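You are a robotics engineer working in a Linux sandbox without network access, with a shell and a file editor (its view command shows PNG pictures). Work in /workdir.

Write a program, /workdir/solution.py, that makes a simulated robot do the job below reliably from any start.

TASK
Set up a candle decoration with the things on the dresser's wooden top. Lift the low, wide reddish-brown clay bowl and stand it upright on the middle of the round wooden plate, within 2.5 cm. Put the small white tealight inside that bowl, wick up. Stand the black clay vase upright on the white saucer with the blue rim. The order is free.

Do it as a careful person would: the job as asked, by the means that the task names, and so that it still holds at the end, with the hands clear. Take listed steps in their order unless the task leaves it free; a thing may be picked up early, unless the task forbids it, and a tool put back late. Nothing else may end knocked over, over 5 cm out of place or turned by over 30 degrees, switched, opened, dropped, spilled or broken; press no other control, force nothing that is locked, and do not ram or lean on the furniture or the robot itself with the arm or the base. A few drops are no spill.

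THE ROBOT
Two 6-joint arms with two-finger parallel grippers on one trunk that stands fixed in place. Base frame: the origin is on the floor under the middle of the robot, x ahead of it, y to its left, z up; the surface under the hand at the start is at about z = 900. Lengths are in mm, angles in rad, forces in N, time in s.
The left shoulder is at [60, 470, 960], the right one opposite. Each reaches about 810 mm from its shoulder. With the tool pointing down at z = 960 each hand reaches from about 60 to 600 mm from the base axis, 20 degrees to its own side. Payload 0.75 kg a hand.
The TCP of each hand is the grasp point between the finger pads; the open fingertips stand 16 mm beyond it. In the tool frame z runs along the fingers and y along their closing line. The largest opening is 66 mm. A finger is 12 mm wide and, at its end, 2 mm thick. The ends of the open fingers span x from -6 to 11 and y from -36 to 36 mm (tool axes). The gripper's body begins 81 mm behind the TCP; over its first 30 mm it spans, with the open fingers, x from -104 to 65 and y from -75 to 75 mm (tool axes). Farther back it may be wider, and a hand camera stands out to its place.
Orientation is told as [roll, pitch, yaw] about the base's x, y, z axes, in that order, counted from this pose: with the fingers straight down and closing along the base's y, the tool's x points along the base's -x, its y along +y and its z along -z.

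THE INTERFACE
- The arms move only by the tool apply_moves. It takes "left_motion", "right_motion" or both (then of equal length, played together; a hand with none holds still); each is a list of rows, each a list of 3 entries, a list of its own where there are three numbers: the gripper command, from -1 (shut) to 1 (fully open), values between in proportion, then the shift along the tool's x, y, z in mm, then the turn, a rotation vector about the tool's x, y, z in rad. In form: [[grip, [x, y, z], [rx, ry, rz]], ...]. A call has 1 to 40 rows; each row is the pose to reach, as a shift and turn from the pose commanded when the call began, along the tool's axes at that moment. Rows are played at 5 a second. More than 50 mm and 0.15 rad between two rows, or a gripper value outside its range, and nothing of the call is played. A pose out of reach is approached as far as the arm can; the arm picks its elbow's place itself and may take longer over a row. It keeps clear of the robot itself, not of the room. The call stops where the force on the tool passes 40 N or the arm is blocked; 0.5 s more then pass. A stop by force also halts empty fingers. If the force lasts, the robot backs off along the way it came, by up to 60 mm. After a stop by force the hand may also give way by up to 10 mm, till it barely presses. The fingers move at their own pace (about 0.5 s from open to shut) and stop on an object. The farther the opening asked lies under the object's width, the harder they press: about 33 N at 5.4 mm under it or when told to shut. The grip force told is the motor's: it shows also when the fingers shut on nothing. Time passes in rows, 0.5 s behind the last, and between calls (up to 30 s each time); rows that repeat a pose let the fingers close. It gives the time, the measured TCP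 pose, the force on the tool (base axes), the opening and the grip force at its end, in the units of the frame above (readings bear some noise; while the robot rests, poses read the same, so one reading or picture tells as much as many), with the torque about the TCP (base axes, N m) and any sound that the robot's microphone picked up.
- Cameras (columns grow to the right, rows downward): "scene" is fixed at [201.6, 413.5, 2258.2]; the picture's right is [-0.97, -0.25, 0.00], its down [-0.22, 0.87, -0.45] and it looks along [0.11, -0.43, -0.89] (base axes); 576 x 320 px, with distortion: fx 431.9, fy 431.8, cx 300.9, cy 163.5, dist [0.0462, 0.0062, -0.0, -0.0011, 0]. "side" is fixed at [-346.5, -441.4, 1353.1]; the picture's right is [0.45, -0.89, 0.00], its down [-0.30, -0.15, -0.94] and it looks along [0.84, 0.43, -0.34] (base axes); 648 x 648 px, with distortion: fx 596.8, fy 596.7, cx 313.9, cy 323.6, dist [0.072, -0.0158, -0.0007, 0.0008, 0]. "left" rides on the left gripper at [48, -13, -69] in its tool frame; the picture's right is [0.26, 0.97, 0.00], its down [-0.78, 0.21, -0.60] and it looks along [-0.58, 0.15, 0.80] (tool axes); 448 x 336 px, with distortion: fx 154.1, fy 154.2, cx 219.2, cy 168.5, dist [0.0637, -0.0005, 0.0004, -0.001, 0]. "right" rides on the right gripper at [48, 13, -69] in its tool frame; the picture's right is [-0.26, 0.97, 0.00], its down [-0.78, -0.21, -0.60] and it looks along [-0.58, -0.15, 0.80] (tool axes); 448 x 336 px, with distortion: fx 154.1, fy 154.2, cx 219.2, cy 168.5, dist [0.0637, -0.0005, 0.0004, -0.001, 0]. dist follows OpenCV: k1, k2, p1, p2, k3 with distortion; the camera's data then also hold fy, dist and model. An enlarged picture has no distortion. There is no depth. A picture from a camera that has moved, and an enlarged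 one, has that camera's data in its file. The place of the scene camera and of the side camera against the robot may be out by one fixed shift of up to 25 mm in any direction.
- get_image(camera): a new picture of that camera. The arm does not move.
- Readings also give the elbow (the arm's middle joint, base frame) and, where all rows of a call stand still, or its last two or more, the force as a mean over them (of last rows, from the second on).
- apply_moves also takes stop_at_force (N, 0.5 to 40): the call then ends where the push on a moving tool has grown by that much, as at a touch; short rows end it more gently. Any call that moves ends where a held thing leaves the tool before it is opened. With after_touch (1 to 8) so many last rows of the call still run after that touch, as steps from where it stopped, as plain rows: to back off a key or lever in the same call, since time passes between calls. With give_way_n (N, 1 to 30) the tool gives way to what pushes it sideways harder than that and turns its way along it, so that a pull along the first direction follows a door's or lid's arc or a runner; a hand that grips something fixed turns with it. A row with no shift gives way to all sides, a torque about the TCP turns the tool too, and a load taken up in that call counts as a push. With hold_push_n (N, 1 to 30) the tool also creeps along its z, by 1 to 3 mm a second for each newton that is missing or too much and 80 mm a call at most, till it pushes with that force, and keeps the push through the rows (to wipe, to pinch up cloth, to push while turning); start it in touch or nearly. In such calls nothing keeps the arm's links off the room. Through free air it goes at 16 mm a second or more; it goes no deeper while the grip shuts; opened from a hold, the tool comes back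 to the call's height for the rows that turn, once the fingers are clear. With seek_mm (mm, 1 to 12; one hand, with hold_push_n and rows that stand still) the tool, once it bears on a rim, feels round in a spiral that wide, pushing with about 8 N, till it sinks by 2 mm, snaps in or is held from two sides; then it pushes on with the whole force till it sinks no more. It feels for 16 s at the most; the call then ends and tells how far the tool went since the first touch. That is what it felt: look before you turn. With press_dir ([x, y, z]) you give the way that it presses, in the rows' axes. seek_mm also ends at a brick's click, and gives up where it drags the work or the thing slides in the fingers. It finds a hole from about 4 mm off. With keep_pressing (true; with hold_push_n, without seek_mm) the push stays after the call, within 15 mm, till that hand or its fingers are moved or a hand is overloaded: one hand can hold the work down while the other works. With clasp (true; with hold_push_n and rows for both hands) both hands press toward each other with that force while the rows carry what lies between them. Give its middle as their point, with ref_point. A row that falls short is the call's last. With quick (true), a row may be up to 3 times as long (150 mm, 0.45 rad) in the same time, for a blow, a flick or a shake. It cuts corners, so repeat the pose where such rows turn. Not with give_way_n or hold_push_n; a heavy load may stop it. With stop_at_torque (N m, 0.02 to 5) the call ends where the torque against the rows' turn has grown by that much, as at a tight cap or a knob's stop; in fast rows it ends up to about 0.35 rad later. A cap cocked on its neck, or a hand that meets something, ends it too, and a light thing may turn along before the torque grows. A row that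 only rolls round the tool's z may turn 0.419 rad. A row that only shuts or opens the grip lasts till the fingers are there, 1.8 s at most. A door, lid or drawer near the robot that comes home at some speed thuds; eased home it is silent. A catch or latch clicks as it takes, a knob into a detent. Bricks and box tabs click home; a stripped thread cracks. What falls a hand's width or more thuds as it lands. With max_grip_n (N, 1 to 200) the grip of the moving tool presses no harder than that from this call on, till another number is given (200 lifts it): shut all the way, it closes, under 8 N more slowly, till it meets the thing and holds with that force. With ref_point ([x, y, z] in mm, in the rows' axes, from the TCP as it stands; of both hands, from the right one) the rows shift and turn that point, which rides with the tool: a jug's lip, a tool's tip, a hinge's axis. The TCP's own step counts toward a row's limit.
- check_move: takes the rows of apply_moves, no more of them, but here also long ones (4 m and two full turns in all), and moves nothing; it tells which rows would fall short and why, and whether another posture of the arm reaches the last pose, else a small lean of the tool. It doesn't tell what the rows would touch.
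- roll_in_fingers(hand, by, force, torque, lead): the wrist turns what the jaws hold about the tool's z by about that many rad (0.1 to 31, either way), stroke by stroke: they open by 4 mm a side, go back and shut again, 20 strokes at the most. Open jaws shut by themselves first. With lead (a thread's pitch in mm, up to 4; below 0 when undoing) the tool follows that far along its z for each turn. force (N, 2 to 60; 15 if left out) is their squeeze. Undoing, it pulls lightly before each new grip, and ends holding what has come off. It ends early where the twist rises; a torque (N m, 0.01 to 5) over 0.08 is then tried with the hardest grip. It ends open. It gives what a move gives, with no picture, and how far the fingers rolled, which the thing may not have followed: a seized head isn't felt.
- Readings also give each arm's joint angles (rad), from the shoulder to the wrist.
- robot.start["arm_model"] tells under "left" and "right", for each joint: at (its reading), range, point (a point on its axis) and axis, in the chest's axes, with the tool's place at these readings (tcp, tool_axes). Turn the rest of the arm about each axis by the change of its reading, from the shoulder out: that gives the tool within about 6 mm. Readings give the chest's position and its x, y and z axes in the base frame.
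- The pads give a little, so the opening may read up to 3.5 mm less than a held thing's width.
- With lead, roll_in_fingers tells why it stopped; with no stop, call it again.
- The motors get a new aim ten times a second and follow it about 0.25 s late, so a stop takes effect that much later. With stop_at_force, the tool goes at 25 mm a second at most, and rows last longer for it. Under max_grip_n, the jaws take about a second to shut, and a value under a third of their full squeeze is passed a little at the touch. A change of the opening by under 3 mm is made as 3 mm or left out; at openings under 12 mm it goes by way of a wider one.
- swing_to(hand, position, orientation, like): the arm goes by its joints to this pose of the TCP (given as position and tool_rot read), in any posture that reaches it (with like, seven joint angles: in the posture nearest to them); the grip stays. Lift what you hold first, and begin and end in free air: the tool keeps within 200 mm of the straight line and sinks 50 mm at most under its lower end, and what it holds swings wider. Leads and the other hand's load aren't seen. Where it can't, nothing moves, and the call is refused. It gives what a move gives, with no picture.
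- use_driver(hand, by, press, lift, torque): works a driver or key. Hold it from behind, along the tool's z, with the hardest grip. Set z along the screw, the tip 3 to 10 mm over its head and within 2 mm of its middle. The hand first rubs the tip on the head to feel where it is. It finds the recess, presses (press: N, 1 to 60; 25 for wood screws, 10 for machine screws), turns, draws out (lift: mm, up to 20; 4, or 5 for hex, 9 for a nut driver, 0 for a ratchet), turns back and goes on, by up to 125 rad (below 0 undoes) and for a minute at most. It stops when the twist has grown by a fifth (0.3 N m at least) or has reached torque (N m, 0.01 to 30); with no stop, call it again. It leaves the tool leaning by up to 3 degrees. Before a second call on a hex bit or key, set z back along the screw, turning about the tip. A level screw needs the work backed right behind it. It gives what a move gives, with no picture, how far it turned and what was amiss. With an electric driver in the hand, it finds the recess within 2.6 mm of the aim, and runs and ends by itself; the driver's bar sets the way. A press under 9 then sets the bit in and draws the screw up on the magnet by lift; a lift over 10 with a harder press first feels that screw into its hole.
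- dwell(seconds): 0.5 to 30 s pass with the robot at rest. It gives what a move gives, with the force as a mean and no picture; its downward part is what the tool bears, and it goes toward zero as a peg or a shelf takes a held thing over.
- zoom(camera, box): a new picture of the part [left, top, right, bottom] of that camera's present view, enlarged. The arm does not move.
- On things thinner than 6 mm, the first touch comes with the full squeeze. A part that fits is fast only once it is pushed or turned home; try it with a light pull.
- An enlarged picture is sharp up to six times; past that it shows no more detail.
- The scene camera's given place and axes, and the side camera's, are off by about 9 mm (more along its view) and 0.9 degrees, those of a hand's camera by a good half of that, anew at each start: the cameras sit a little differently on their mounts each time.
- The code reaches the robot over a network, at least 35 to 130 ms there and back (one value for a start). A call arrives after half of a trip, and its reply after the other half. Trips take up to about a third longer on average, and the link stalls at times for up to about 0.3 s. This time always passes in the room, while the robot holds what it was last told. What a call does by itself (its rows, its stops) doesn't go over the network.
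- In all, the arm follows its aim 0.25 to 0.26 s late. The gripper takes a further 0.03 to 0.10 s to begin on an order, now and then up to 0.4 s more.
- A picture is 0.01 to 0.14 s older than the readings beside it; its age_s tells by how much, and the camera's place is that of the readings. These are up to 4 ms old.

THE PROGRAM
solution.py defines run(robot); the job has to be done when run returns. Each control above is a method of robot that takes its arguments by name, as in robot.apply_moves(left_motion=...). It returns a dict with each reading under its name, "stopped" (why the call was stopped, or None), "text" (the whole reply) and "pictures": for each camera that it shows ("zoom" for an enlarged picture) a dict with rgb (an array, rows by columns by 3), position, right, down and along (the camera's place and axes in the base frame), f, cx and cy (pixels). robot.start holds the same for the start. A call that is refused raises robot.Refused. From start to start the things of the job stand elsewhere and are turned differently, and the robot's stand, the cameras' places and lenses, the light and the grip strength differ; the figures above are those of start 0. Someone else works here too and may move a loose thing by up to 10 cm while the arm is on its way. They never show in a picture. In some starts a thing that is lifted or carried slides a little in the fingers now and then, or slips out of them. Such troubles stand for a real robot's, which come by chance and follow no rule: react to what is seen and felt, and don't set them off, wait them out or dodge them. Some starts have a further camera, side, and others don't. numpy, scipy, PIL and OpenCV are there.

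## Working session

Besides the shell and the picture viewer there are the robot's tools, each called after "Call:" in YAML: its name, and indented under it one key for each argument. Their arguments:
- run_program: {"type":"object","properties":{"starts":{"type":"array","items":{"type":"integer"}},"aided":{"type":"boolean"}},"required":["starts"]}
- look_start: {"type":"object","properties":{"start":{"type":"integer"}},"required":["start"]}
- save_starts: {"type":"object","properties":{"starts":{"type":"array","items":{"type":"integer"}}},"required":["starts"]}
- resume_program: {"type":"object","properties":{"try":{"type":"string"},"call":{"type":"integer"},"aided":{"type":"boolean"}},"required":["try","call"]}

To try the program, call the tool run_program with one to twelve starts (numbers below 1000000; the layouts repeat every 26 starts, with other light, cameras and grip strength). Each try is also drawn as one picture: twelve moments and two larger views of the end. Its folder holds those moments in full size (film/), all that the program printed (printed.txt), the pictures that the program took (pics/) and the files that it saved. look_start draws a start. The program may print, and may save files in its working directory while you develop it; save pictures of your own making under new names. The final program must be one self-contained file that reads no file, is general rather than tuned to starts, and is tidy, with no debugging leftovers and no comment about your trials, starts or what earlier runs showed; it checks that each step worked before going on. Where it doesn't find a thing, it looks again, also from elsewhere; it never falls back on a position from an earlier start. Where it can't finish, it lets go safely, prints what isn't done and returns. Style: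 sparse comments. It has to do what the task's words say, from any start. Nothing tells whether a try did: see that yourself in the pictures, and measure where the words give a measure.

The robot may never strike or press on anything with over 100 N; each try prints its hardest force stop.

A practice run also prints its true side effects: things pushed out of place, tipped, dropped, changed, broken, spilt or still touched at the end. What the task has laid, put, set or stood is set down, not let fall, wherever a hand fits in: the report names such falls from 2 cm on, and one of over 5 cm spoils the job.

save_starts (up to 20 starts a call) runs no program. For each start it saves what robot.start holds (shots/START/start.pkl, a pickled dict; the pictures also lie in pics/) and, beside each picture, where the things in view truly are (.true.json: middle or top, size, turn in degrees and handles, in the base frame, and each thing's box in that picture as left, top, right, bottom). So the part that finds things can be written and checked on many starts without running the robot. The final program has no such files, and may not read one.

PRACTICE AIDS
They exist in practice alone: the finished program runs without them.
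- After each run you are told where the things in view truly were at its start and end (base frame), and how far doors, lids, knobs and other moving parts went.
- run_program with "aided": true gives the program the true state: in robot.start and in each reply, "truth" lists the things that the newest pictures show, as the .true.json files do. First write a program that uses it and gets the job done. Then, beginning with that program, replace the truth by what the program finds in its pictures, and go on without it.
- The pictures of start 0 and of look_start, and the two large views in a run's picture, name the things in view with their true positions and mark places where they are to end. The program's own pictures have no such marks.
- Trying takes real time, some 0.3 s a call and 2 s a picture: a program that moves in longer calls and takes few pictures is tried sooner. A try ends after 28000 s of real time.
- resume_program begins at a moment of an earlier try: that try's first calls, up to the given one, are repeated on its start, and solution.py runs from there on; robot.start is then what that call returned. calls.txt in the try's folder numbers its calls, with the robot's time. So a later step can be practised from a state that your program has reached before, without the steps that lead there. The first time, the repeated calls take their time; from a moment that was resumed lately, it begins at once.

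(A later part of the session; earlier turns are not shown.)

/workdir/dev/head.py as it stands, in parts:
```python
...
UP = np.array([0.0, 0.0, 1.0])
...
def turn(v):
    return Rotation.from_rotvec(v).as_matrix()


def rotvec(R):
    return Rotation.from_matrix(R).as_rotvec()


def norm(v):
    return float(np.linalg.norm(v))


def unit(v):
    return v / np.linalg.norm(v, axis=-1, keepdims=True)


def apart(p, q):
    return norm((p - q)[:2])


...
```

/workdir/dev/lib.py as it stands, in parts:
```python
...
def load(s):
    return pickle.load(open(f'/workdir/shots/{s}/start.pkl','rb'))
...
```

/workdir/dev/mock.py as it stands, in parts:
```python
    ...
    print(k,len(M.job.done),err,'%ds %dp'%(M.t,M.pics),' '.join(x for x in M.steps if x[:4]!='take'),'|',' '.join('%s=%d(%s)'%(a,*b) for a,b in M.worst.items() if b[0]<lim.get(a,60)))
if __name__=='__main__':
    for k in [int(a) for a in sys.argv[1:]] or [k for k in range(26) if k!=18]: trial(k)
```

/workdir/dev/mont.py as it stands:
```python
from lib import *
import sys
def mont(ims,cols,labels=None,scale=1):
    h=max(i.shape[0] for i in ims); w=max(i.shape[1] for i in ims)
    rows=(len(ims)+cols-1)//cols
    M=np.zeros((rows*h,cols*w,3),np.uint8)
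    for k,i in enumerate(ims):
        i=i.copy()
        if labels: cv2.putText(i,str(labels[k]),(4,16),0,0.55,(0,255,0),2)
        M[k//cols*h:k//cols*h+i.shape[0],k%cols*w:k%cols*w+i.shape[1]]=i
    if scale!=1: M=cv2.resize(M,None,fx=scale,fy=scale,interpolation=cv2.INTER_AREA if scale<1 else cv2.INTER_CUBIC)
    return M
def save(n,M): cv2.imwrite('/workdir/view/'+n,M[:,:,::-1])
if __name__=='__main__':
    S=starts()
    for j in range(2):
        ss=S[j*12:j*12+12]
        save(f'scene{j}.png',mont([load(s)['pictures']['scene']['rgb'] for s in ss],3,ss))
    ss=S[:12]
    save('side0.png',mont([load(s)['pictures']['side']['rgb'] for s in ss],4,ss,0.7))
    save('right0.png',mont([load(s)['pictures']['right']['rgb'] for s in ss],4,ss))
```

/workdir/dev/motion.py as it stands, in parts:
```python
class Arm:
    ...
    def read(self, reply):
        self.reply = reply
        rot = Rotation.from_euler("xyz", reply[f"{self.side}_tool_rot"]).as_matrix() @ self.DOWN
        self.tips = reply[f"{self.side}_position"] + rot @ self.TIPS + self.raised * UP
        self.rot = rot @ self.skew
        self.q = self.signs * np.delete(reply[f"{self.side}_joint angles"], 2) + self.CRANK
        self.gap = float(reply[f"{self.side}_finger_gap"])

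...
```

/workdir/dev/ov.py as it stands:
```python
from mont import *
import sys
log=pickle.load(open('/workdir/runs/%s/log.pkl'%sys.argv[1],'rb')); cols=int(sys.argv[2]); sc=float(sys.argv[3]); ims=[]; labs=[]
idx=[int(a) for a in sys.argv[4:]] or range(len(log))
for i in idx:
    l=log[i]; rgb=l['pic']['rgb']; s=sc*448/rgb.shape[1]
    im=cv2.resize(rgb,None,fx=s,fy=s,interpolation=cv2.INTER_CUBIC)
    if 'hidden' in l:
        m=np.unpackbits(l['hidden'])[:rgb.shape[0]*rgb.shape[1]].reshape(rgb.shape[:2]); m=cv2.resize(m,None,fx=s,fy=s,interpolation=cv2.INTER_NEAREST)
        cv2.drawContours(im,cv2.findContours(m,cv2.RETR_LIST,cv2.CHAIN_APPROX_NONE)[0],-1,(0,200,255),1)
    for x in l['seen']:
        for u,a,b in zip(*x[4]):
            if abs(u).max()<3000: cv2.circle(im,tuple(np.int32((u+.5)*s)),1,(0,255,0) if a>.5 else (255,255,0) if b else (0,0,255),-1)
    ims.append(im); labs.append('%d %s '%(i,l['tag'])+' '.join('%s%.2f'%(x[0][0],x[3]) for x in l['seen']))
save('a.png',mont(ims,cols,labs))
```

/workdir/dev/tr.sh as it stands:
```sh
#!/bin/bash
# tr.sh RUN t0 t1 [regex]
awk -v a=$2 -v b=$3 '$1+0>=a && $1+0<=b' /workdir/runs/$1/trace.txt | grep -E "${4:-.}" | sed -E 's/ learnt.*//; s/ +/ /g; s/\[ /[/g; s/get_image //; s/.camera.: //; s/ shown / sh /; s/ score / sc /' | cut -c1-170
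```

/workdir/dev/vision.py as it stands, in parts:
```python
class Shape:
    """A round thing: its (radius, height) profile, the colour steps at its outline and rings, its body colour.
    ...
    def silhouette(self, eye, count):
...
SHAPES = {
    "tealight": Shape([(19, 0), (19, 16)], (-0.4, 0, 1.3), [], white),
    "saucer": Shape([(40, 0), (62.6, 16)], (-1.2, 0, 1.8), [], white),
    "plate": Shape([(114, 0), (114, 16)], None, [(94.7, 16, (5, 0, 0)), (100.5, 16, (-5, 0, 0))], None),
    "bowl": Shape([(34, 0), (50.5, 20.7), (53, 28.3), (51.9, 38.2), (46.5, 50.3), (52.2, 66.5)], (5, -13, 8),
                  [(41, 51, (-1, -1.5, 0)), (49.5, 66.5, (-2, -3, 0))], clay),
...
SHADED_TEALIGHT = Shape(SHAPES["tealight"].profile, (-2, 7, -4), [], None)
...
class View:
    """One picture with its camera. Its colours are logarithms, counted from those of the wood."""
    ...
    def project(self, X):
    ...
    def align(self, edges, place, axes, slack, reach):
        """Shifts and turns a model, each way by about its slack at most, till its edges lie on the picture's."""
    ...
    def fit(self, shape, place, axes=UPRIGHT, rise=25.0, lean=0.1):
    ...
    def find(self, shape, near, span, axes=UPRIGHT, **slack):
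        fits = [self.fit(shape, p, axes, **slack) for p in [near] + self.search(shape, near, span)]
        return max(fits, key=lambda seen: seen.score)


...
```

View /workdir/runs/014_start9/film.png

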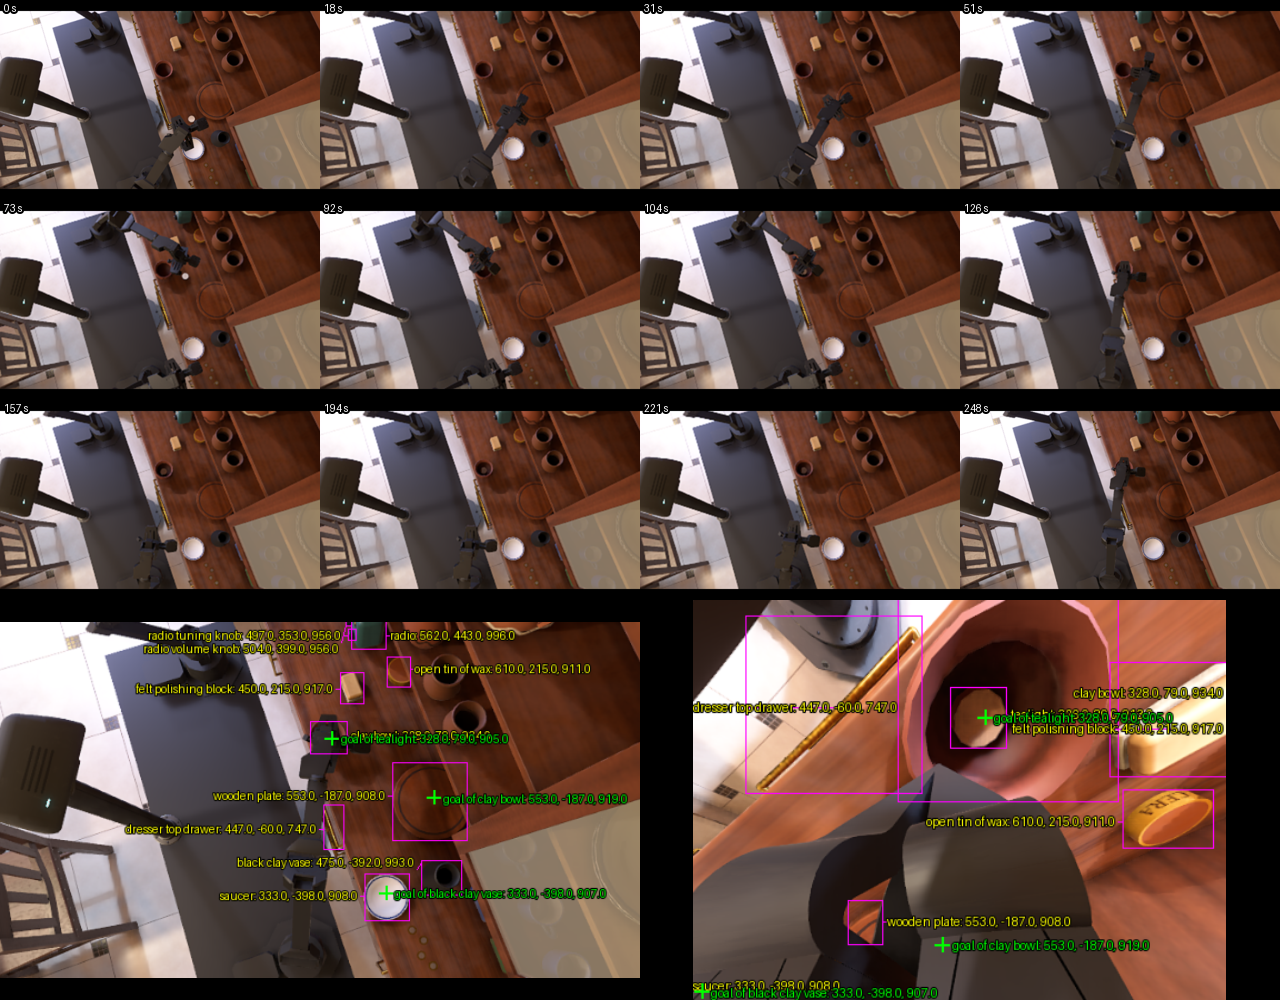

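```bash
cd /workdir; grep -h "fingers . 0 " runs/01[0-4]*/trace.txt | awk '{print $6,$7}' | sort -n | tr '\n' ';'; echo; dev/tr.sh 014_start9 116 136; dev/tr.sh 014_start9 160 175;  dev/tr.sh 014_start9 151 152; cd dev; python ov.py 014_start9 3 0.95 17 18 19 20 21 22
```

```text
0.0 21.5;0.0 23.6;0.0 24.0;0.0 24.3;3.8 33.1;3.9 32.8;4.0 32.9;4.2 22.8;8.5 31.8;8.8 11.1;8.8 21.7;35.4 30.6;35.7 30.5;35.7 30.8;35.8 30.4;35.8 32.5;35.9 32.5;36.0 21.9;36.0 32.6;36.0 32.8;36.1 30.4;36.2 32.0;47.9 21.5;48.3 31.4;48.6 30.7;49.2 31.4;50.9 30.6;51.5 30.7;
 118.2 go r [156.7 -272.3 1125. ] tilt 22 roll 90 w 390 miss [1. 0.1 0.4] F 7 gap 65.9
 121.7 go r [289.8 -0.5 1050.5] tilt 22 roll 90 w 530 miss [2.1 -0.7 -1.7] F 22 gap 65.9
 121.7 pic 17 {'right'}
 121.7 seen bowl [319.3 65.1 900.6] lean [-3.2 5.8] sh 0.98 fit 0.75 sc 0.57 err [-5.7 -6.9 0.6]
 121.7 level r [334.3 73.3 900. ] skew [-5.4 -3.5 -1.4] raised -8.4
 123.1 fingers r 36 -> 36.0 0.0 miss [2.5 -1.4 -2.1]
 125.7 go r [306.9 19.2 994.8] tilt 22 roll 90 w 548 miss [-0.8 -0.9 0.5] F 6 gap 36.0
 125.7 pic 18 {'right'}
 125.7 seen bowl [333.5 64.4 903.2] lean [-8.1 -2.8] sh 0.66 fit 0.59 sc 0.40 err [8.5 -7.6 3.2]
 125.7 level r [329.3 76.8 900. ] skew [-11.4 2.4 0.4] raised -17.6
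 129.9 go r [309.8 37.4 953. ] tilt 22 roll 90 w 572 miss [-0.5 0.1 -2.5] F 9 gap 36.0
 132.2 fingers r 0 -> 0.0 24.0 miss [-0.5 -0.3 -2.9]
 132.2 SETBACK the bowl is not in the fingers
 132.2 ## recover
 134.0 fingers r 30 -> 30.5 0.1 miss [-0.5 -1. -5.8]
 160.9 go r [277.5 2.5 1050.5] tilt 22 roll 90 w 527 miss [1. -0.3 0.2] F 22 gap 65.9
 160.9 pic 20 {'right'}
 160.9 seen bowl [318.8 64.3 899.8] lean [-2.7 5.8] sh 0.96 fit 0.75 sc 0.56 err [-6.2 -7.7 -0.2]
 160.9 level r [333.7 71.1 900. ] skew [-4.8 -3.9 -1.6] raised -7.9
 162.3 fingers r 36 -> 36.0 0.0 miss [1.4 -0.2 -0.5]
 165.1 go r [306.3 16.9 994.8] tilt 22 roll 90 w 544 miss [-0.1 -0.2 -2.6] F 8 gap 36.0
 165.1 pic 21 {'right'}
 165.1 seen bowl [332.6 63.9 903.6] lean [-6.5 -1. ] sh 0.68 fit 0.68 sc 0.48 err [7.6 -8.1 3.6]
 165.1 level r [331. 74.2 900. ] skew [-10.2 -0.2 -0.4] raised -16.9
 169.3 go r [311.3 34.8 953. ] tilt 22 roll 90 w 566 miss [-0.3 1.1 1.9] F 27 gap 36.0
 171.5 true bowl [328.0, 79.0, 934.0] 0 [900.0, 967.0]
 171.5 true tealight [326.0, 80.0, 913.0] 0 [905.0, 921.0]
 171.5 fingers r 0 -> 0.0 21.5 miss [-0.2 0.7 0.5]
 171.5 SETBACK the bowl is not in the fingers
 171.5 ## recover
 173.6 fingers r 30 -> 30.0 0.0 miss [-0.3 -0.1 -1. ]
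 151.5 fingers r 66.0 -> 65.9 0.0 miss [-0.6 -1.1 -0.1]
 151.5 ## survey
 151.5 pic 19 zoom {'scene', 'box': [38, 21, 576, 320]}
 151.5 seen vase [472.5 -391.9 899.3] lean [-0. 0.1] sh 1.00 fit 1.00 sc 1.00 err [-2.5 0.1 -0.7]
 151.5 seen bowl [312.2 77.8 888.9] lean [-0.2 0. ] sh 1.00 fit 0.61 sc 0.50 err [-12.8 5.8 -11.1]
 151.5 seen tealight [310. 79.7 893.7] lean [1.6 -2.1] sh 1.00 fit 1.00 sc 1.00 err [-14. 5.7 -11.3]
 151.5 seen saucer [327. -400.3 914.7] lean [-0. -0.] sh 1.00 fit 0.97 sc 0.97 err [-6. -2.3 14.7]
 151.5 seen plate [545.9 -183.5 898.2] lean [-0. 0.] sh 1.00 fit 0.74 sc 0.74 err [-7.1 3.5 -1.8]
 151.5 SURVEYED ['tealight'] {'plate': [546, -183, 900], 'saucer': [327, -400, 900], 'tealight': [312, 78, 905], 'bowl': [312, 78, 900], 'vase': [473, -392, 900]}
 151.5 ## stand right bowl
 151.5 ## take right bowl [545.9 -183.5 900. ]
```

View /workdir/view/a.png

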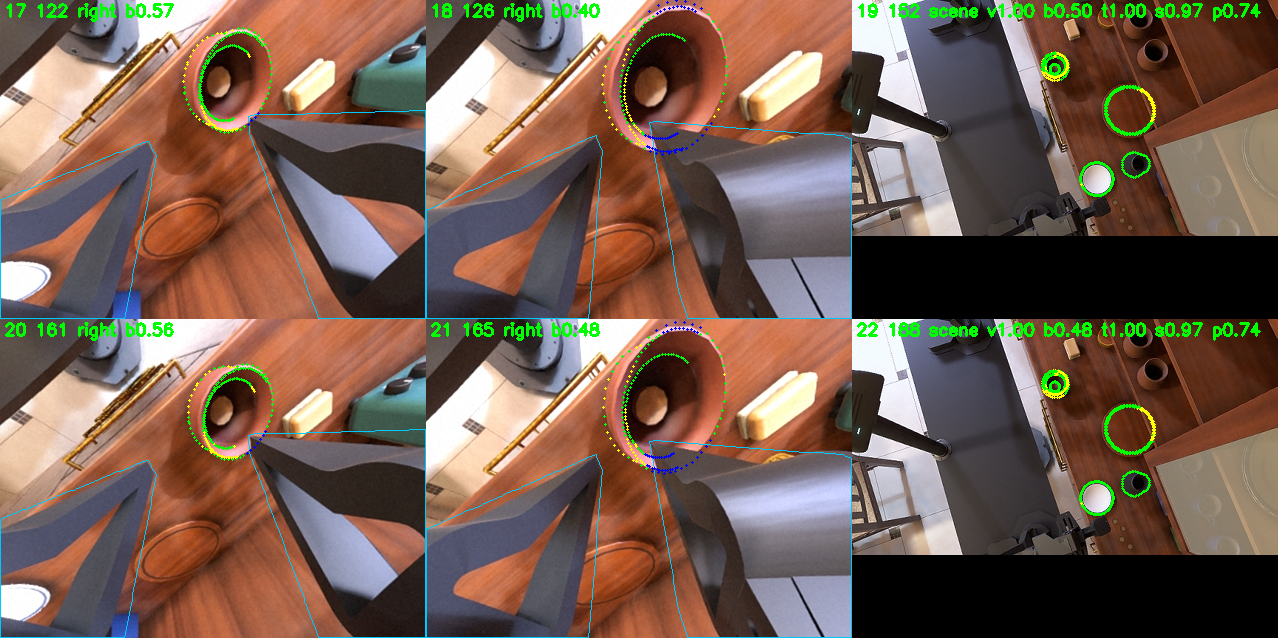

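```bash
cd /workdir/dev; cat > rl.py <<'E'
# re-fit helpers on logged pictures
import pickle,glob,sys,time
from mont import mont,save
exec(''.join(open('/workdir/dev/%s.py'%n).read() for n in ('head','vision','motion','job')))
np.set_printoptions(precision=1,suppress=True,linewidth=200)
_C={}
def log(run):
    if run not in _C: _C[run]=pickle.load(open('/workdir/runs/%s/log.pkl'%run,'rb'))
    return _C[run]
def view(L):
    v=View(L['pic'])
    if 'pose0' in L:
        v.eye,v.axes=L['pose0']; v.logs[np.unpackbits(L['hidden'])[:v.logs[...,0].size].reshape(v.logs.shape[:2])>0]=np.nan
    return v
def draw(L,v,s,size=420,crop=True):
    uv=v.project(s.debug[0]); rgb=L['pic']['rgb']
    c=(uv.min(0)+uv.max(0))/2; h=np.ptp(uv,axis=0).max()*.62; k=size/2/h
    im=cv2.warpAffine(rgb,np.array([[k,0,size/2-k*c[0]],[0,k,size/2-k*c[1]]]),(size,size),flags=cv2.INTER_CUBIC)
    for u,a,b in zip((uv-c)*k+size/2,*s.debug[1:]): cv2.circle(im,tuple(np.int32(u+.5)),1,(0,255,0) if a>.5 else (255,255,0) if b else (0,0,255),-1)
    return im
E
python - <<'E'
from rl import *
ims=[];labs=[]
for i in (17,18):
    L=log('014_start9')[i]; v=view(L); p=L['seen'][0][1]; R=[]
    rng=np.random.default_rng(0)
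    for k in range(60):
        s=v.fit(SHAPES['bowl'],p+rng.normal(0,6,3),turn(np.r_[rng.normal(0,.1,2),0])); R.append(s)
    R.sort(key=lambda s:-s.score)
    for s in R[:60:8]: print(i,s.place,np.degrees(rotvec(s.axes))[:2],'%.2f %.2f'%(s.fitting,s.score))
    for s in (R[0],R[10],R[30]): ims.append(draw(L,v,s)); labs.append('%d %.2f'%(i,s.score))
save('a.png',mont(ims,3,labs))
E
```

```text
17 [318.6  65.2 900.9] [-3.   6.5] 0.75 0.58
17 [319.1  64.7 900.6] [-3.6  5.9] 0.75 0.57
17 [319.4  64.8 900.5] [-3.5  5.7] 0.74 0.57
17 [319.4  64.7 900.5] [-3.6  5.7] 0.74 0.56
17 [319.1  64.4 900.7] [-3.9  5.9] 0.73 0.56
17 [319.6  64.3 900.6] [-4.1  5.5] 0.72 0.54
17 [317.9  64.4 902.1] [-3.8  6.4] 0.69 0.52
17 [316.3  71.8 893.8] [ -3.3 -10.9] 0.31 0.22
18 [331.9  66.9 901.5] [-4.4 -0.7] 0.66 0.47
18 [332.8  62.9 904.8] [-8.8 -2.4] 0.60 0.41
18 [332.7  63.6 904.1] [-8.2 -2.1] 0.59 0.41
18 [332.3  63.2 904.2] [-8.5 -1.8] 0.58 0.40
18 [332.1  64.7 903.2] [-7.  -1.3] 0.59 0.39
18 [332.5  61.  908.8] [-14.2   9.6] 0.57 0.34
18 [319.3  61.8 913. ] [-12.2   2.9] 0.46 0.27
18 [315.2  55.  919.7] [2.9 4.8] 0.38 0.25
```

View /workdir/view/a.png

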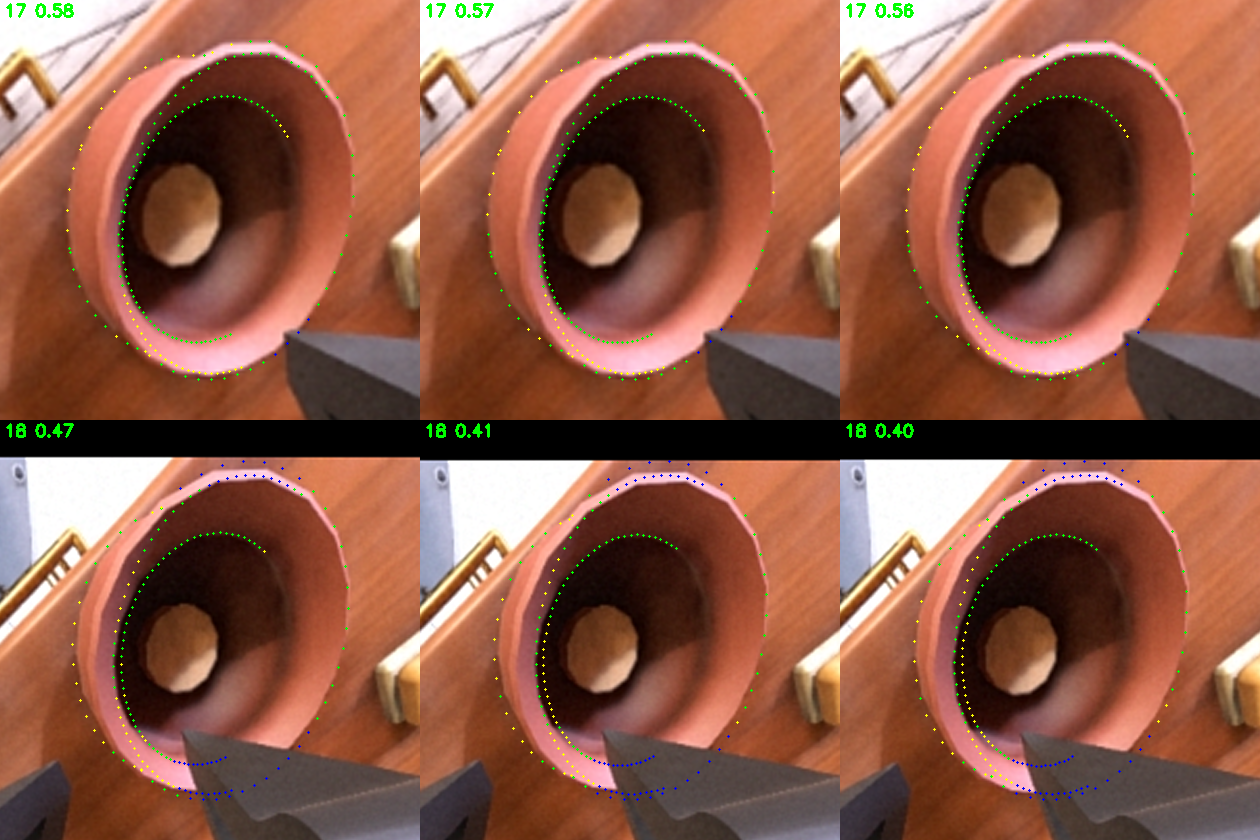

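```bash
cd /workdir/dev; python - <<'E'
from rl import *
ims=[];labs=[]
for f in sorted(glob.glob('/workdir/runs/01[024]*/log.pkl')):
    run=f.split('/')[-2]
    for i,L in enumerate(log(run)):
        for n,p,A,sc,*_ in L['seen']:
            if n=='bowl' and L['cam']!='scene' and not L['load'] and abs(L['gap']-36)<1 and len(L['seen'])==1:
                for j in (i-1,i):
                    M=log(run)[j]; v=view(M); s=v.fit(SHAPES['bowl'],M['seen'][0][1],M['seen'][0][2]) if M['seen'] and M['seen'][0][0]=='bowl' else None
                    if s and '%s:%d'%(run[1:],j) not in [l.split()[0] for l in labs]: ims.append(draw(M,v,s,270)); labs.append('%s:%d %.2f'%(run[1:],j,s.fitting))
labs=[l.replace('start','') for l in labs]
print(len(ims)); save('a.png',mont(ims[:24],6,labs[:24]))
E
```

```text
37
```

View /workdir/view/a.png

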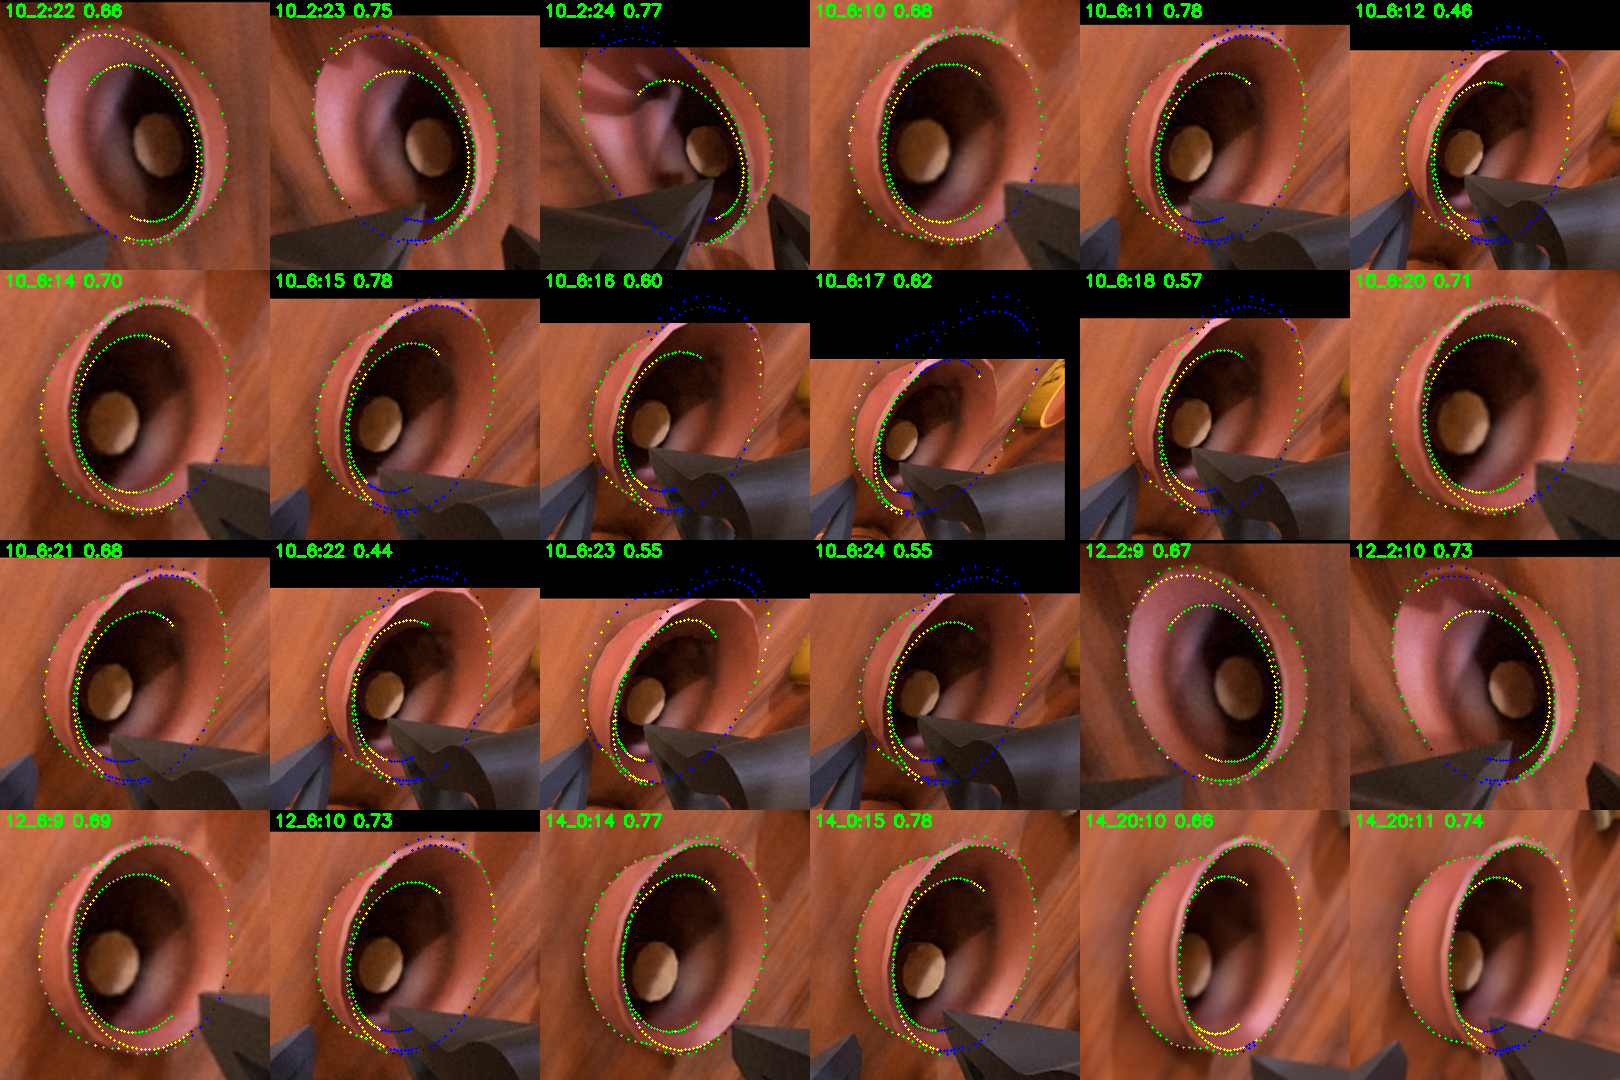

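```bash
cd /workdir/dev; cat > t_bowl.py <<'E'
from rl import *
class Bowl(Shape):
    def __init__(s,outer=(1.5,2.5,0),cut=0.0,far=-0.45,keep=False,outline=(5,-13,8)):
        Shape.__init__(s,SHAPES['bowl'].profile,outline,[],clay); s.outer,s.cut,s.far,s.keep=outer,cut,far,keep
    def edges(s,eye,count=100):
        parts=[(*s.silhouette(eye,count),s.outline)]
        a=np.linspace(0,2*np.pi,count,endpoint=False); out=np.c_[np.cos(a),np.sin(a),0*a]; T=np.cross(UP,out)
        X=41*out+51*UP; at=X+(eye-X)*(s.height-51)/max(eye[2]-51,1); hid=np.hypot(*at.T[:2])>49.5
        X[hid]=49.5*out[hid]+66.5*UP; facing=np.sum(out*unit(eye-X),1); k=facing>s.far
        parts.append((X[k],T[k],out[k],(-1,-1.5,0)))
        if s.outer:
            X=52.2*out+66.5*UP; k=np.sum(out*unit(eye-X),1)>s.cut; parts.append((X[k],T[k],out[k],s.outer))
        return [np.concatenate([np.broadcast_to(part[k], part[0].shape) for part in parts]) for k in range(4)]
def cases():
    for f in sorted(glob.glob('/workdir/runs/0*/log.pkl')):
        run=f.split('/')[-2]
        if run<'010': continue
        for i,L in enumerate(log(run)):
            t=L['truth']
            if L['cam']=='scene' or L['load'] or not L['seen'] or L['seen'][0][0]!='bowl' or 'tealight' not in t: continue
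            off=np.subtract(t['tealight'][0],t['bowl'][0])[:2]
            if norm(off)<20 and L['tips'][2]>975 and L['tips'][2]<1080 and t['bowl'][2][0]<901 and apart(L['tips'],np.array(t['bowl'][0]))<130: yield run,i,L,off
def evaluate(shape,show=False):
    E=[];ims=[];labs=[]
    for run,i,L,off in cases():
        v=view(L); s=v.find(shape,L['seen'][0][1]+[3,-4,3],(20,20,24))
        t=max((v.align(SHADED_TEALIGHT.edges,p,s.axes,[30,30,.01,1e-4,1e-4,1e-4],6.) for p in [s.place+s.axes@np.r_[off,5]]),key=lambda x:x.score)
        # tealight's top, seen along the same ray, in the bowl's frame
        top=(t.place+16*t.axes[:,2]-s.place)@s.axes; eye=(v.eye-s.place)@s.axes; top=eye+(top-eye)*(eye[2]-21)/(eye[2]-top[2])
        e=top[:2]-off; h=unit(eye[:2]); E.append((e@h,np.cross(np.r_[h,0],np.r_[e,0])[2],s.fitting,s.score,abs(L['gap']-36)<1))
        if show: print(run,i,'e %.1f %.1f fit %.2f sc %.2f'%E[-1][:4],'t %.2f'%t.score,'lean',np.degrees(rotvec(s.axes))[:2],'z %.1f'%s.place[2]); ims.append(draw(L,v,s,270)); labs.append('%s:%d %.2f'%(run[1:].replace('start',''),i,s.fitting))
    E=np.array(E,float); r=np.hypot(E[:,0],E[:,1])
    print(len(E),'mean %.1f %.1f'%tuple(E[:,:2].mean(0)),'rms %.1f max %.1f'%(np.sqrt((r**2).mean()),r.max()),'fit %.2f minscore %.2f'%(E[:,2].mean(),E[:,3].min()))
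    return ims,labs
if __name__=='__main__':
    print('old'); evaluate(SHAPES['bowl'])
    for kw in (dict(outer=None),dict(),dict(cut=-.2),dict(outer=(2.5,4,0)),dict(far=-.2),dict(far=-.7),dict(outline=(7,-18,11))):
        print(kw); evaluate(Bowl(**kw))
E
time python t_bowl.py
```

```text
old
37 mean -1.7 -0.7 rms 3.0 max 7.2 fit 0.75 minscore 0.41
{'outer': None}
37 mean -0.7 -0.3 rms 1.5 max 2.5 fit 0.81 minscore 0.47
{}
37 mean 0.2 -0.3 rms 1.4 max 4.0 fit 0.73 minscore 0.39
{'cut': -0.2}
37 mean 0.2 -0.2 rms 1.3 max 3.0 fit 0.75 minscore 0.44
{'outer': (2.5, 4, 0)}
37 mean 0.4 -0.3 rms 1.6 max 4.0 fit 0.75 minscore 0.39
{'far': -0.2}
37 mean 0.3 -0.1 rms 1.6 max 4.1 fit 0.78 minscore 0.43
{'far': -0.7}
37 mean -0.7 -0.4 rms 1.6 max 3.1 fit 0.68 minscore 0.39
{'outline': (7, -18, 11)}
37 mean 0.2 -0.3 rms 1.4 max 4.2 fit 0.74 minscore 0.40
real	0m24.491s
user	0m24.344s
sys	0m0.311s
```

```bash
cd /workdir/dev; python - <<'E' 2>&1 | cut -c1-100
from t_bowl import *
ims,labs=evaluate(Bowl(outer=None),True)
save('a.png',mont(ims[-18:],6,labs[-18:]))
E
```

```text
010_start2 21 e -1.4 -0.4 fit 0.92 sc 0.62 t 0.89 lean [-1.8  0.7] z 900.6
010_start2 22 e -0.7 -0.3 fit 0.86 sc 0.61 t 0.82 lean [-4.6 -4.6] z 905.3
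010_start2 23 e -0.6 0.5 fit 0.87 sc 0.58 t 0.78 lean [ 0.6 -1.9] z 898.7
010_start6 9 e -1.3 0.5 fit 0.87 sc 0.64 t 0.96 lean [ 0.2 -0.6] z 899.4
010_start6 10 e -0.4 0.5 fit 0.72 sc 0.48 t 0.78 lean [-8.6 -6.8] z 884.5
010_start6 11 e -1.2 -1.0 fit 0.80 sc 0.51 t 0.74 lean [-0.3 -2. ] z 905.4
010_start6 14 e -0.2 0.8 fit 0.75 sc 0.53 t 0.74 lean [-8.2 -6. ] z 883.5
010_start6 15 e -1.5 -0.7 fit 0.84 sc 0.55 t 0.76 lean [-0.1 -1.2] z 905.3
010_start6 20 e -1.0 -0.5 fit 0.78 sc 0.56 t 0.86 lean [-9.1 -7.6] z 882.8
010_start6 21 e -0.9 -1.7 fit 0.68 sc 0.47 t 0.73 lean [-1.  -6.5] z 905.0
012_start2 8 e -1.2 -0.7 fit 0.91 sc 0.62 t 0.99 lean [-1.6 -0.2] z 900.0
012_start2 9 e 0.0 -1.8 fit 0.82 sc 0.62 t 0.75 lean [-3.7 -4.8] z 901.2
012_start2 10 e -0.0 -0.4 fit 0.72 sc 0.51 t 0.79 lean [-0.4 -6.6] z 897.6
012_start6 8 e -2.0 0.3 fit 0.89 sc 0.65 t 0.97 lean [ 0.2 -0.2] z 900.3
012_start6 9 e -1.5 -0.1 fit 0.78 sc 0.52 t 0.80 lean [-9.5 -6.8] z 884.5
012_start6 10 e -1.9 -0.9 fit 0.80 sc 0.54 t 0.74 lean [ 0.8 -2. ] z 905.6
014_start0 13 e -0.3 0.6 fit 0.85 sc 0.62 t 0.77 lean [-0.3  0.8] z 899.1
014_start0 14 e -0.0 -1.0 fit 0.86 sc 0.64 t 0.68 lean [-2.  -0.3] z 899.9
014_start0 15 e -0.0 -1.3 fit 0.78 sc 0.55 t 0.76 lean [0.9 0. ] z 899.3
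014_start20 9 e -1.2 -0.7 fit 0.89 sc 0.64 t 1.00 lean [-0.7  0.5] z 899.8
014_start20 10 e -0.9 -0.3 fit 0.69 sc 0.49 t 0.52 lean [-1.1 -1. ] z 904.5
014_start20 11 e -0.0 -0.8 fit 0.73 sc 0.50 t 0.53 lean [-0.1 -1. ] z 901.9
014_start3 8 e 1.6 0.8 fit 0.72 sc 0.55 t 0.73 lean [-3.6 -3.4] z 897.0
014_start3 9 e 1.9 0.8 fit 0.77 sc 0.56 t 0.73 lean [-2.9 -8.3] z 902.1
014_start3 10 e 1.1 0.6 fit 0.76 sc 0.57 t 0.67 lean [-2.5 -2.8] z 897.3
014_start3 11 e 1.3 0.5 fit 0.87 sc 0.63 t 0.73 lean [-3.6 -4.6] z 899.1
014_start3 12 e -0.2 -0.1 fit 0.87 sc 0.56 t 0.68 lean [1.  1.3] z 913.0
014_start3 13 e -0.1 -0.4 fit 0.82 sc 0.57 t 0.75 lean [1.1 0.5] z 898.8
014_start9 16 e -0.4 2.0 fit 0.89 sc 0.68 t 1.00 lean [ 0.4 -1.6] z 898.4
014_start9 17 e -1.3 -0.3 fit 0.81 sc 0.61 t 0.91 lean [-0.2  5.7] z 900.3
014_start9 18 e -0.2 -1.3 fit 0.81 sc 0.59 t 0.84 lean [ 1.7 -2.4] z 898.4
014_start9 20 e -1.0 -0.6 fit 0.84 sc 0.63 t 0.81 lean [-0.9  5.3] z 899.9
014_start9 21 e -0.8 -0.4 fit 0.85 sc 0.60 t 0.80 lean [ 2.2 -0.9] z 899.0
014_start9 23 e -1.8 -0.5 fit 0.79 sc 0.58 t 0.83 lean [-0.5  5. ] z 899.7
014_start9 24 e -2.3 -1.0 fit 0.84 sc 0.58 t 0.85 lean [ 1.  -0.7] z 898.9
014_start9 26 e -2.1 -0.5 fit 0.82 sc 0.64 t 0.81 lean [-0.6  5.7] z 899.8
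014_start9 27 e -1.8 -0.5 fit 0.77 sc 0.54 t 0.82 lean [ 2.2 -1.2] z 897.9
37 mean -0.7 -0.3 rms 1.5 max 2.5 fit 0.81 minscore 0.47
```

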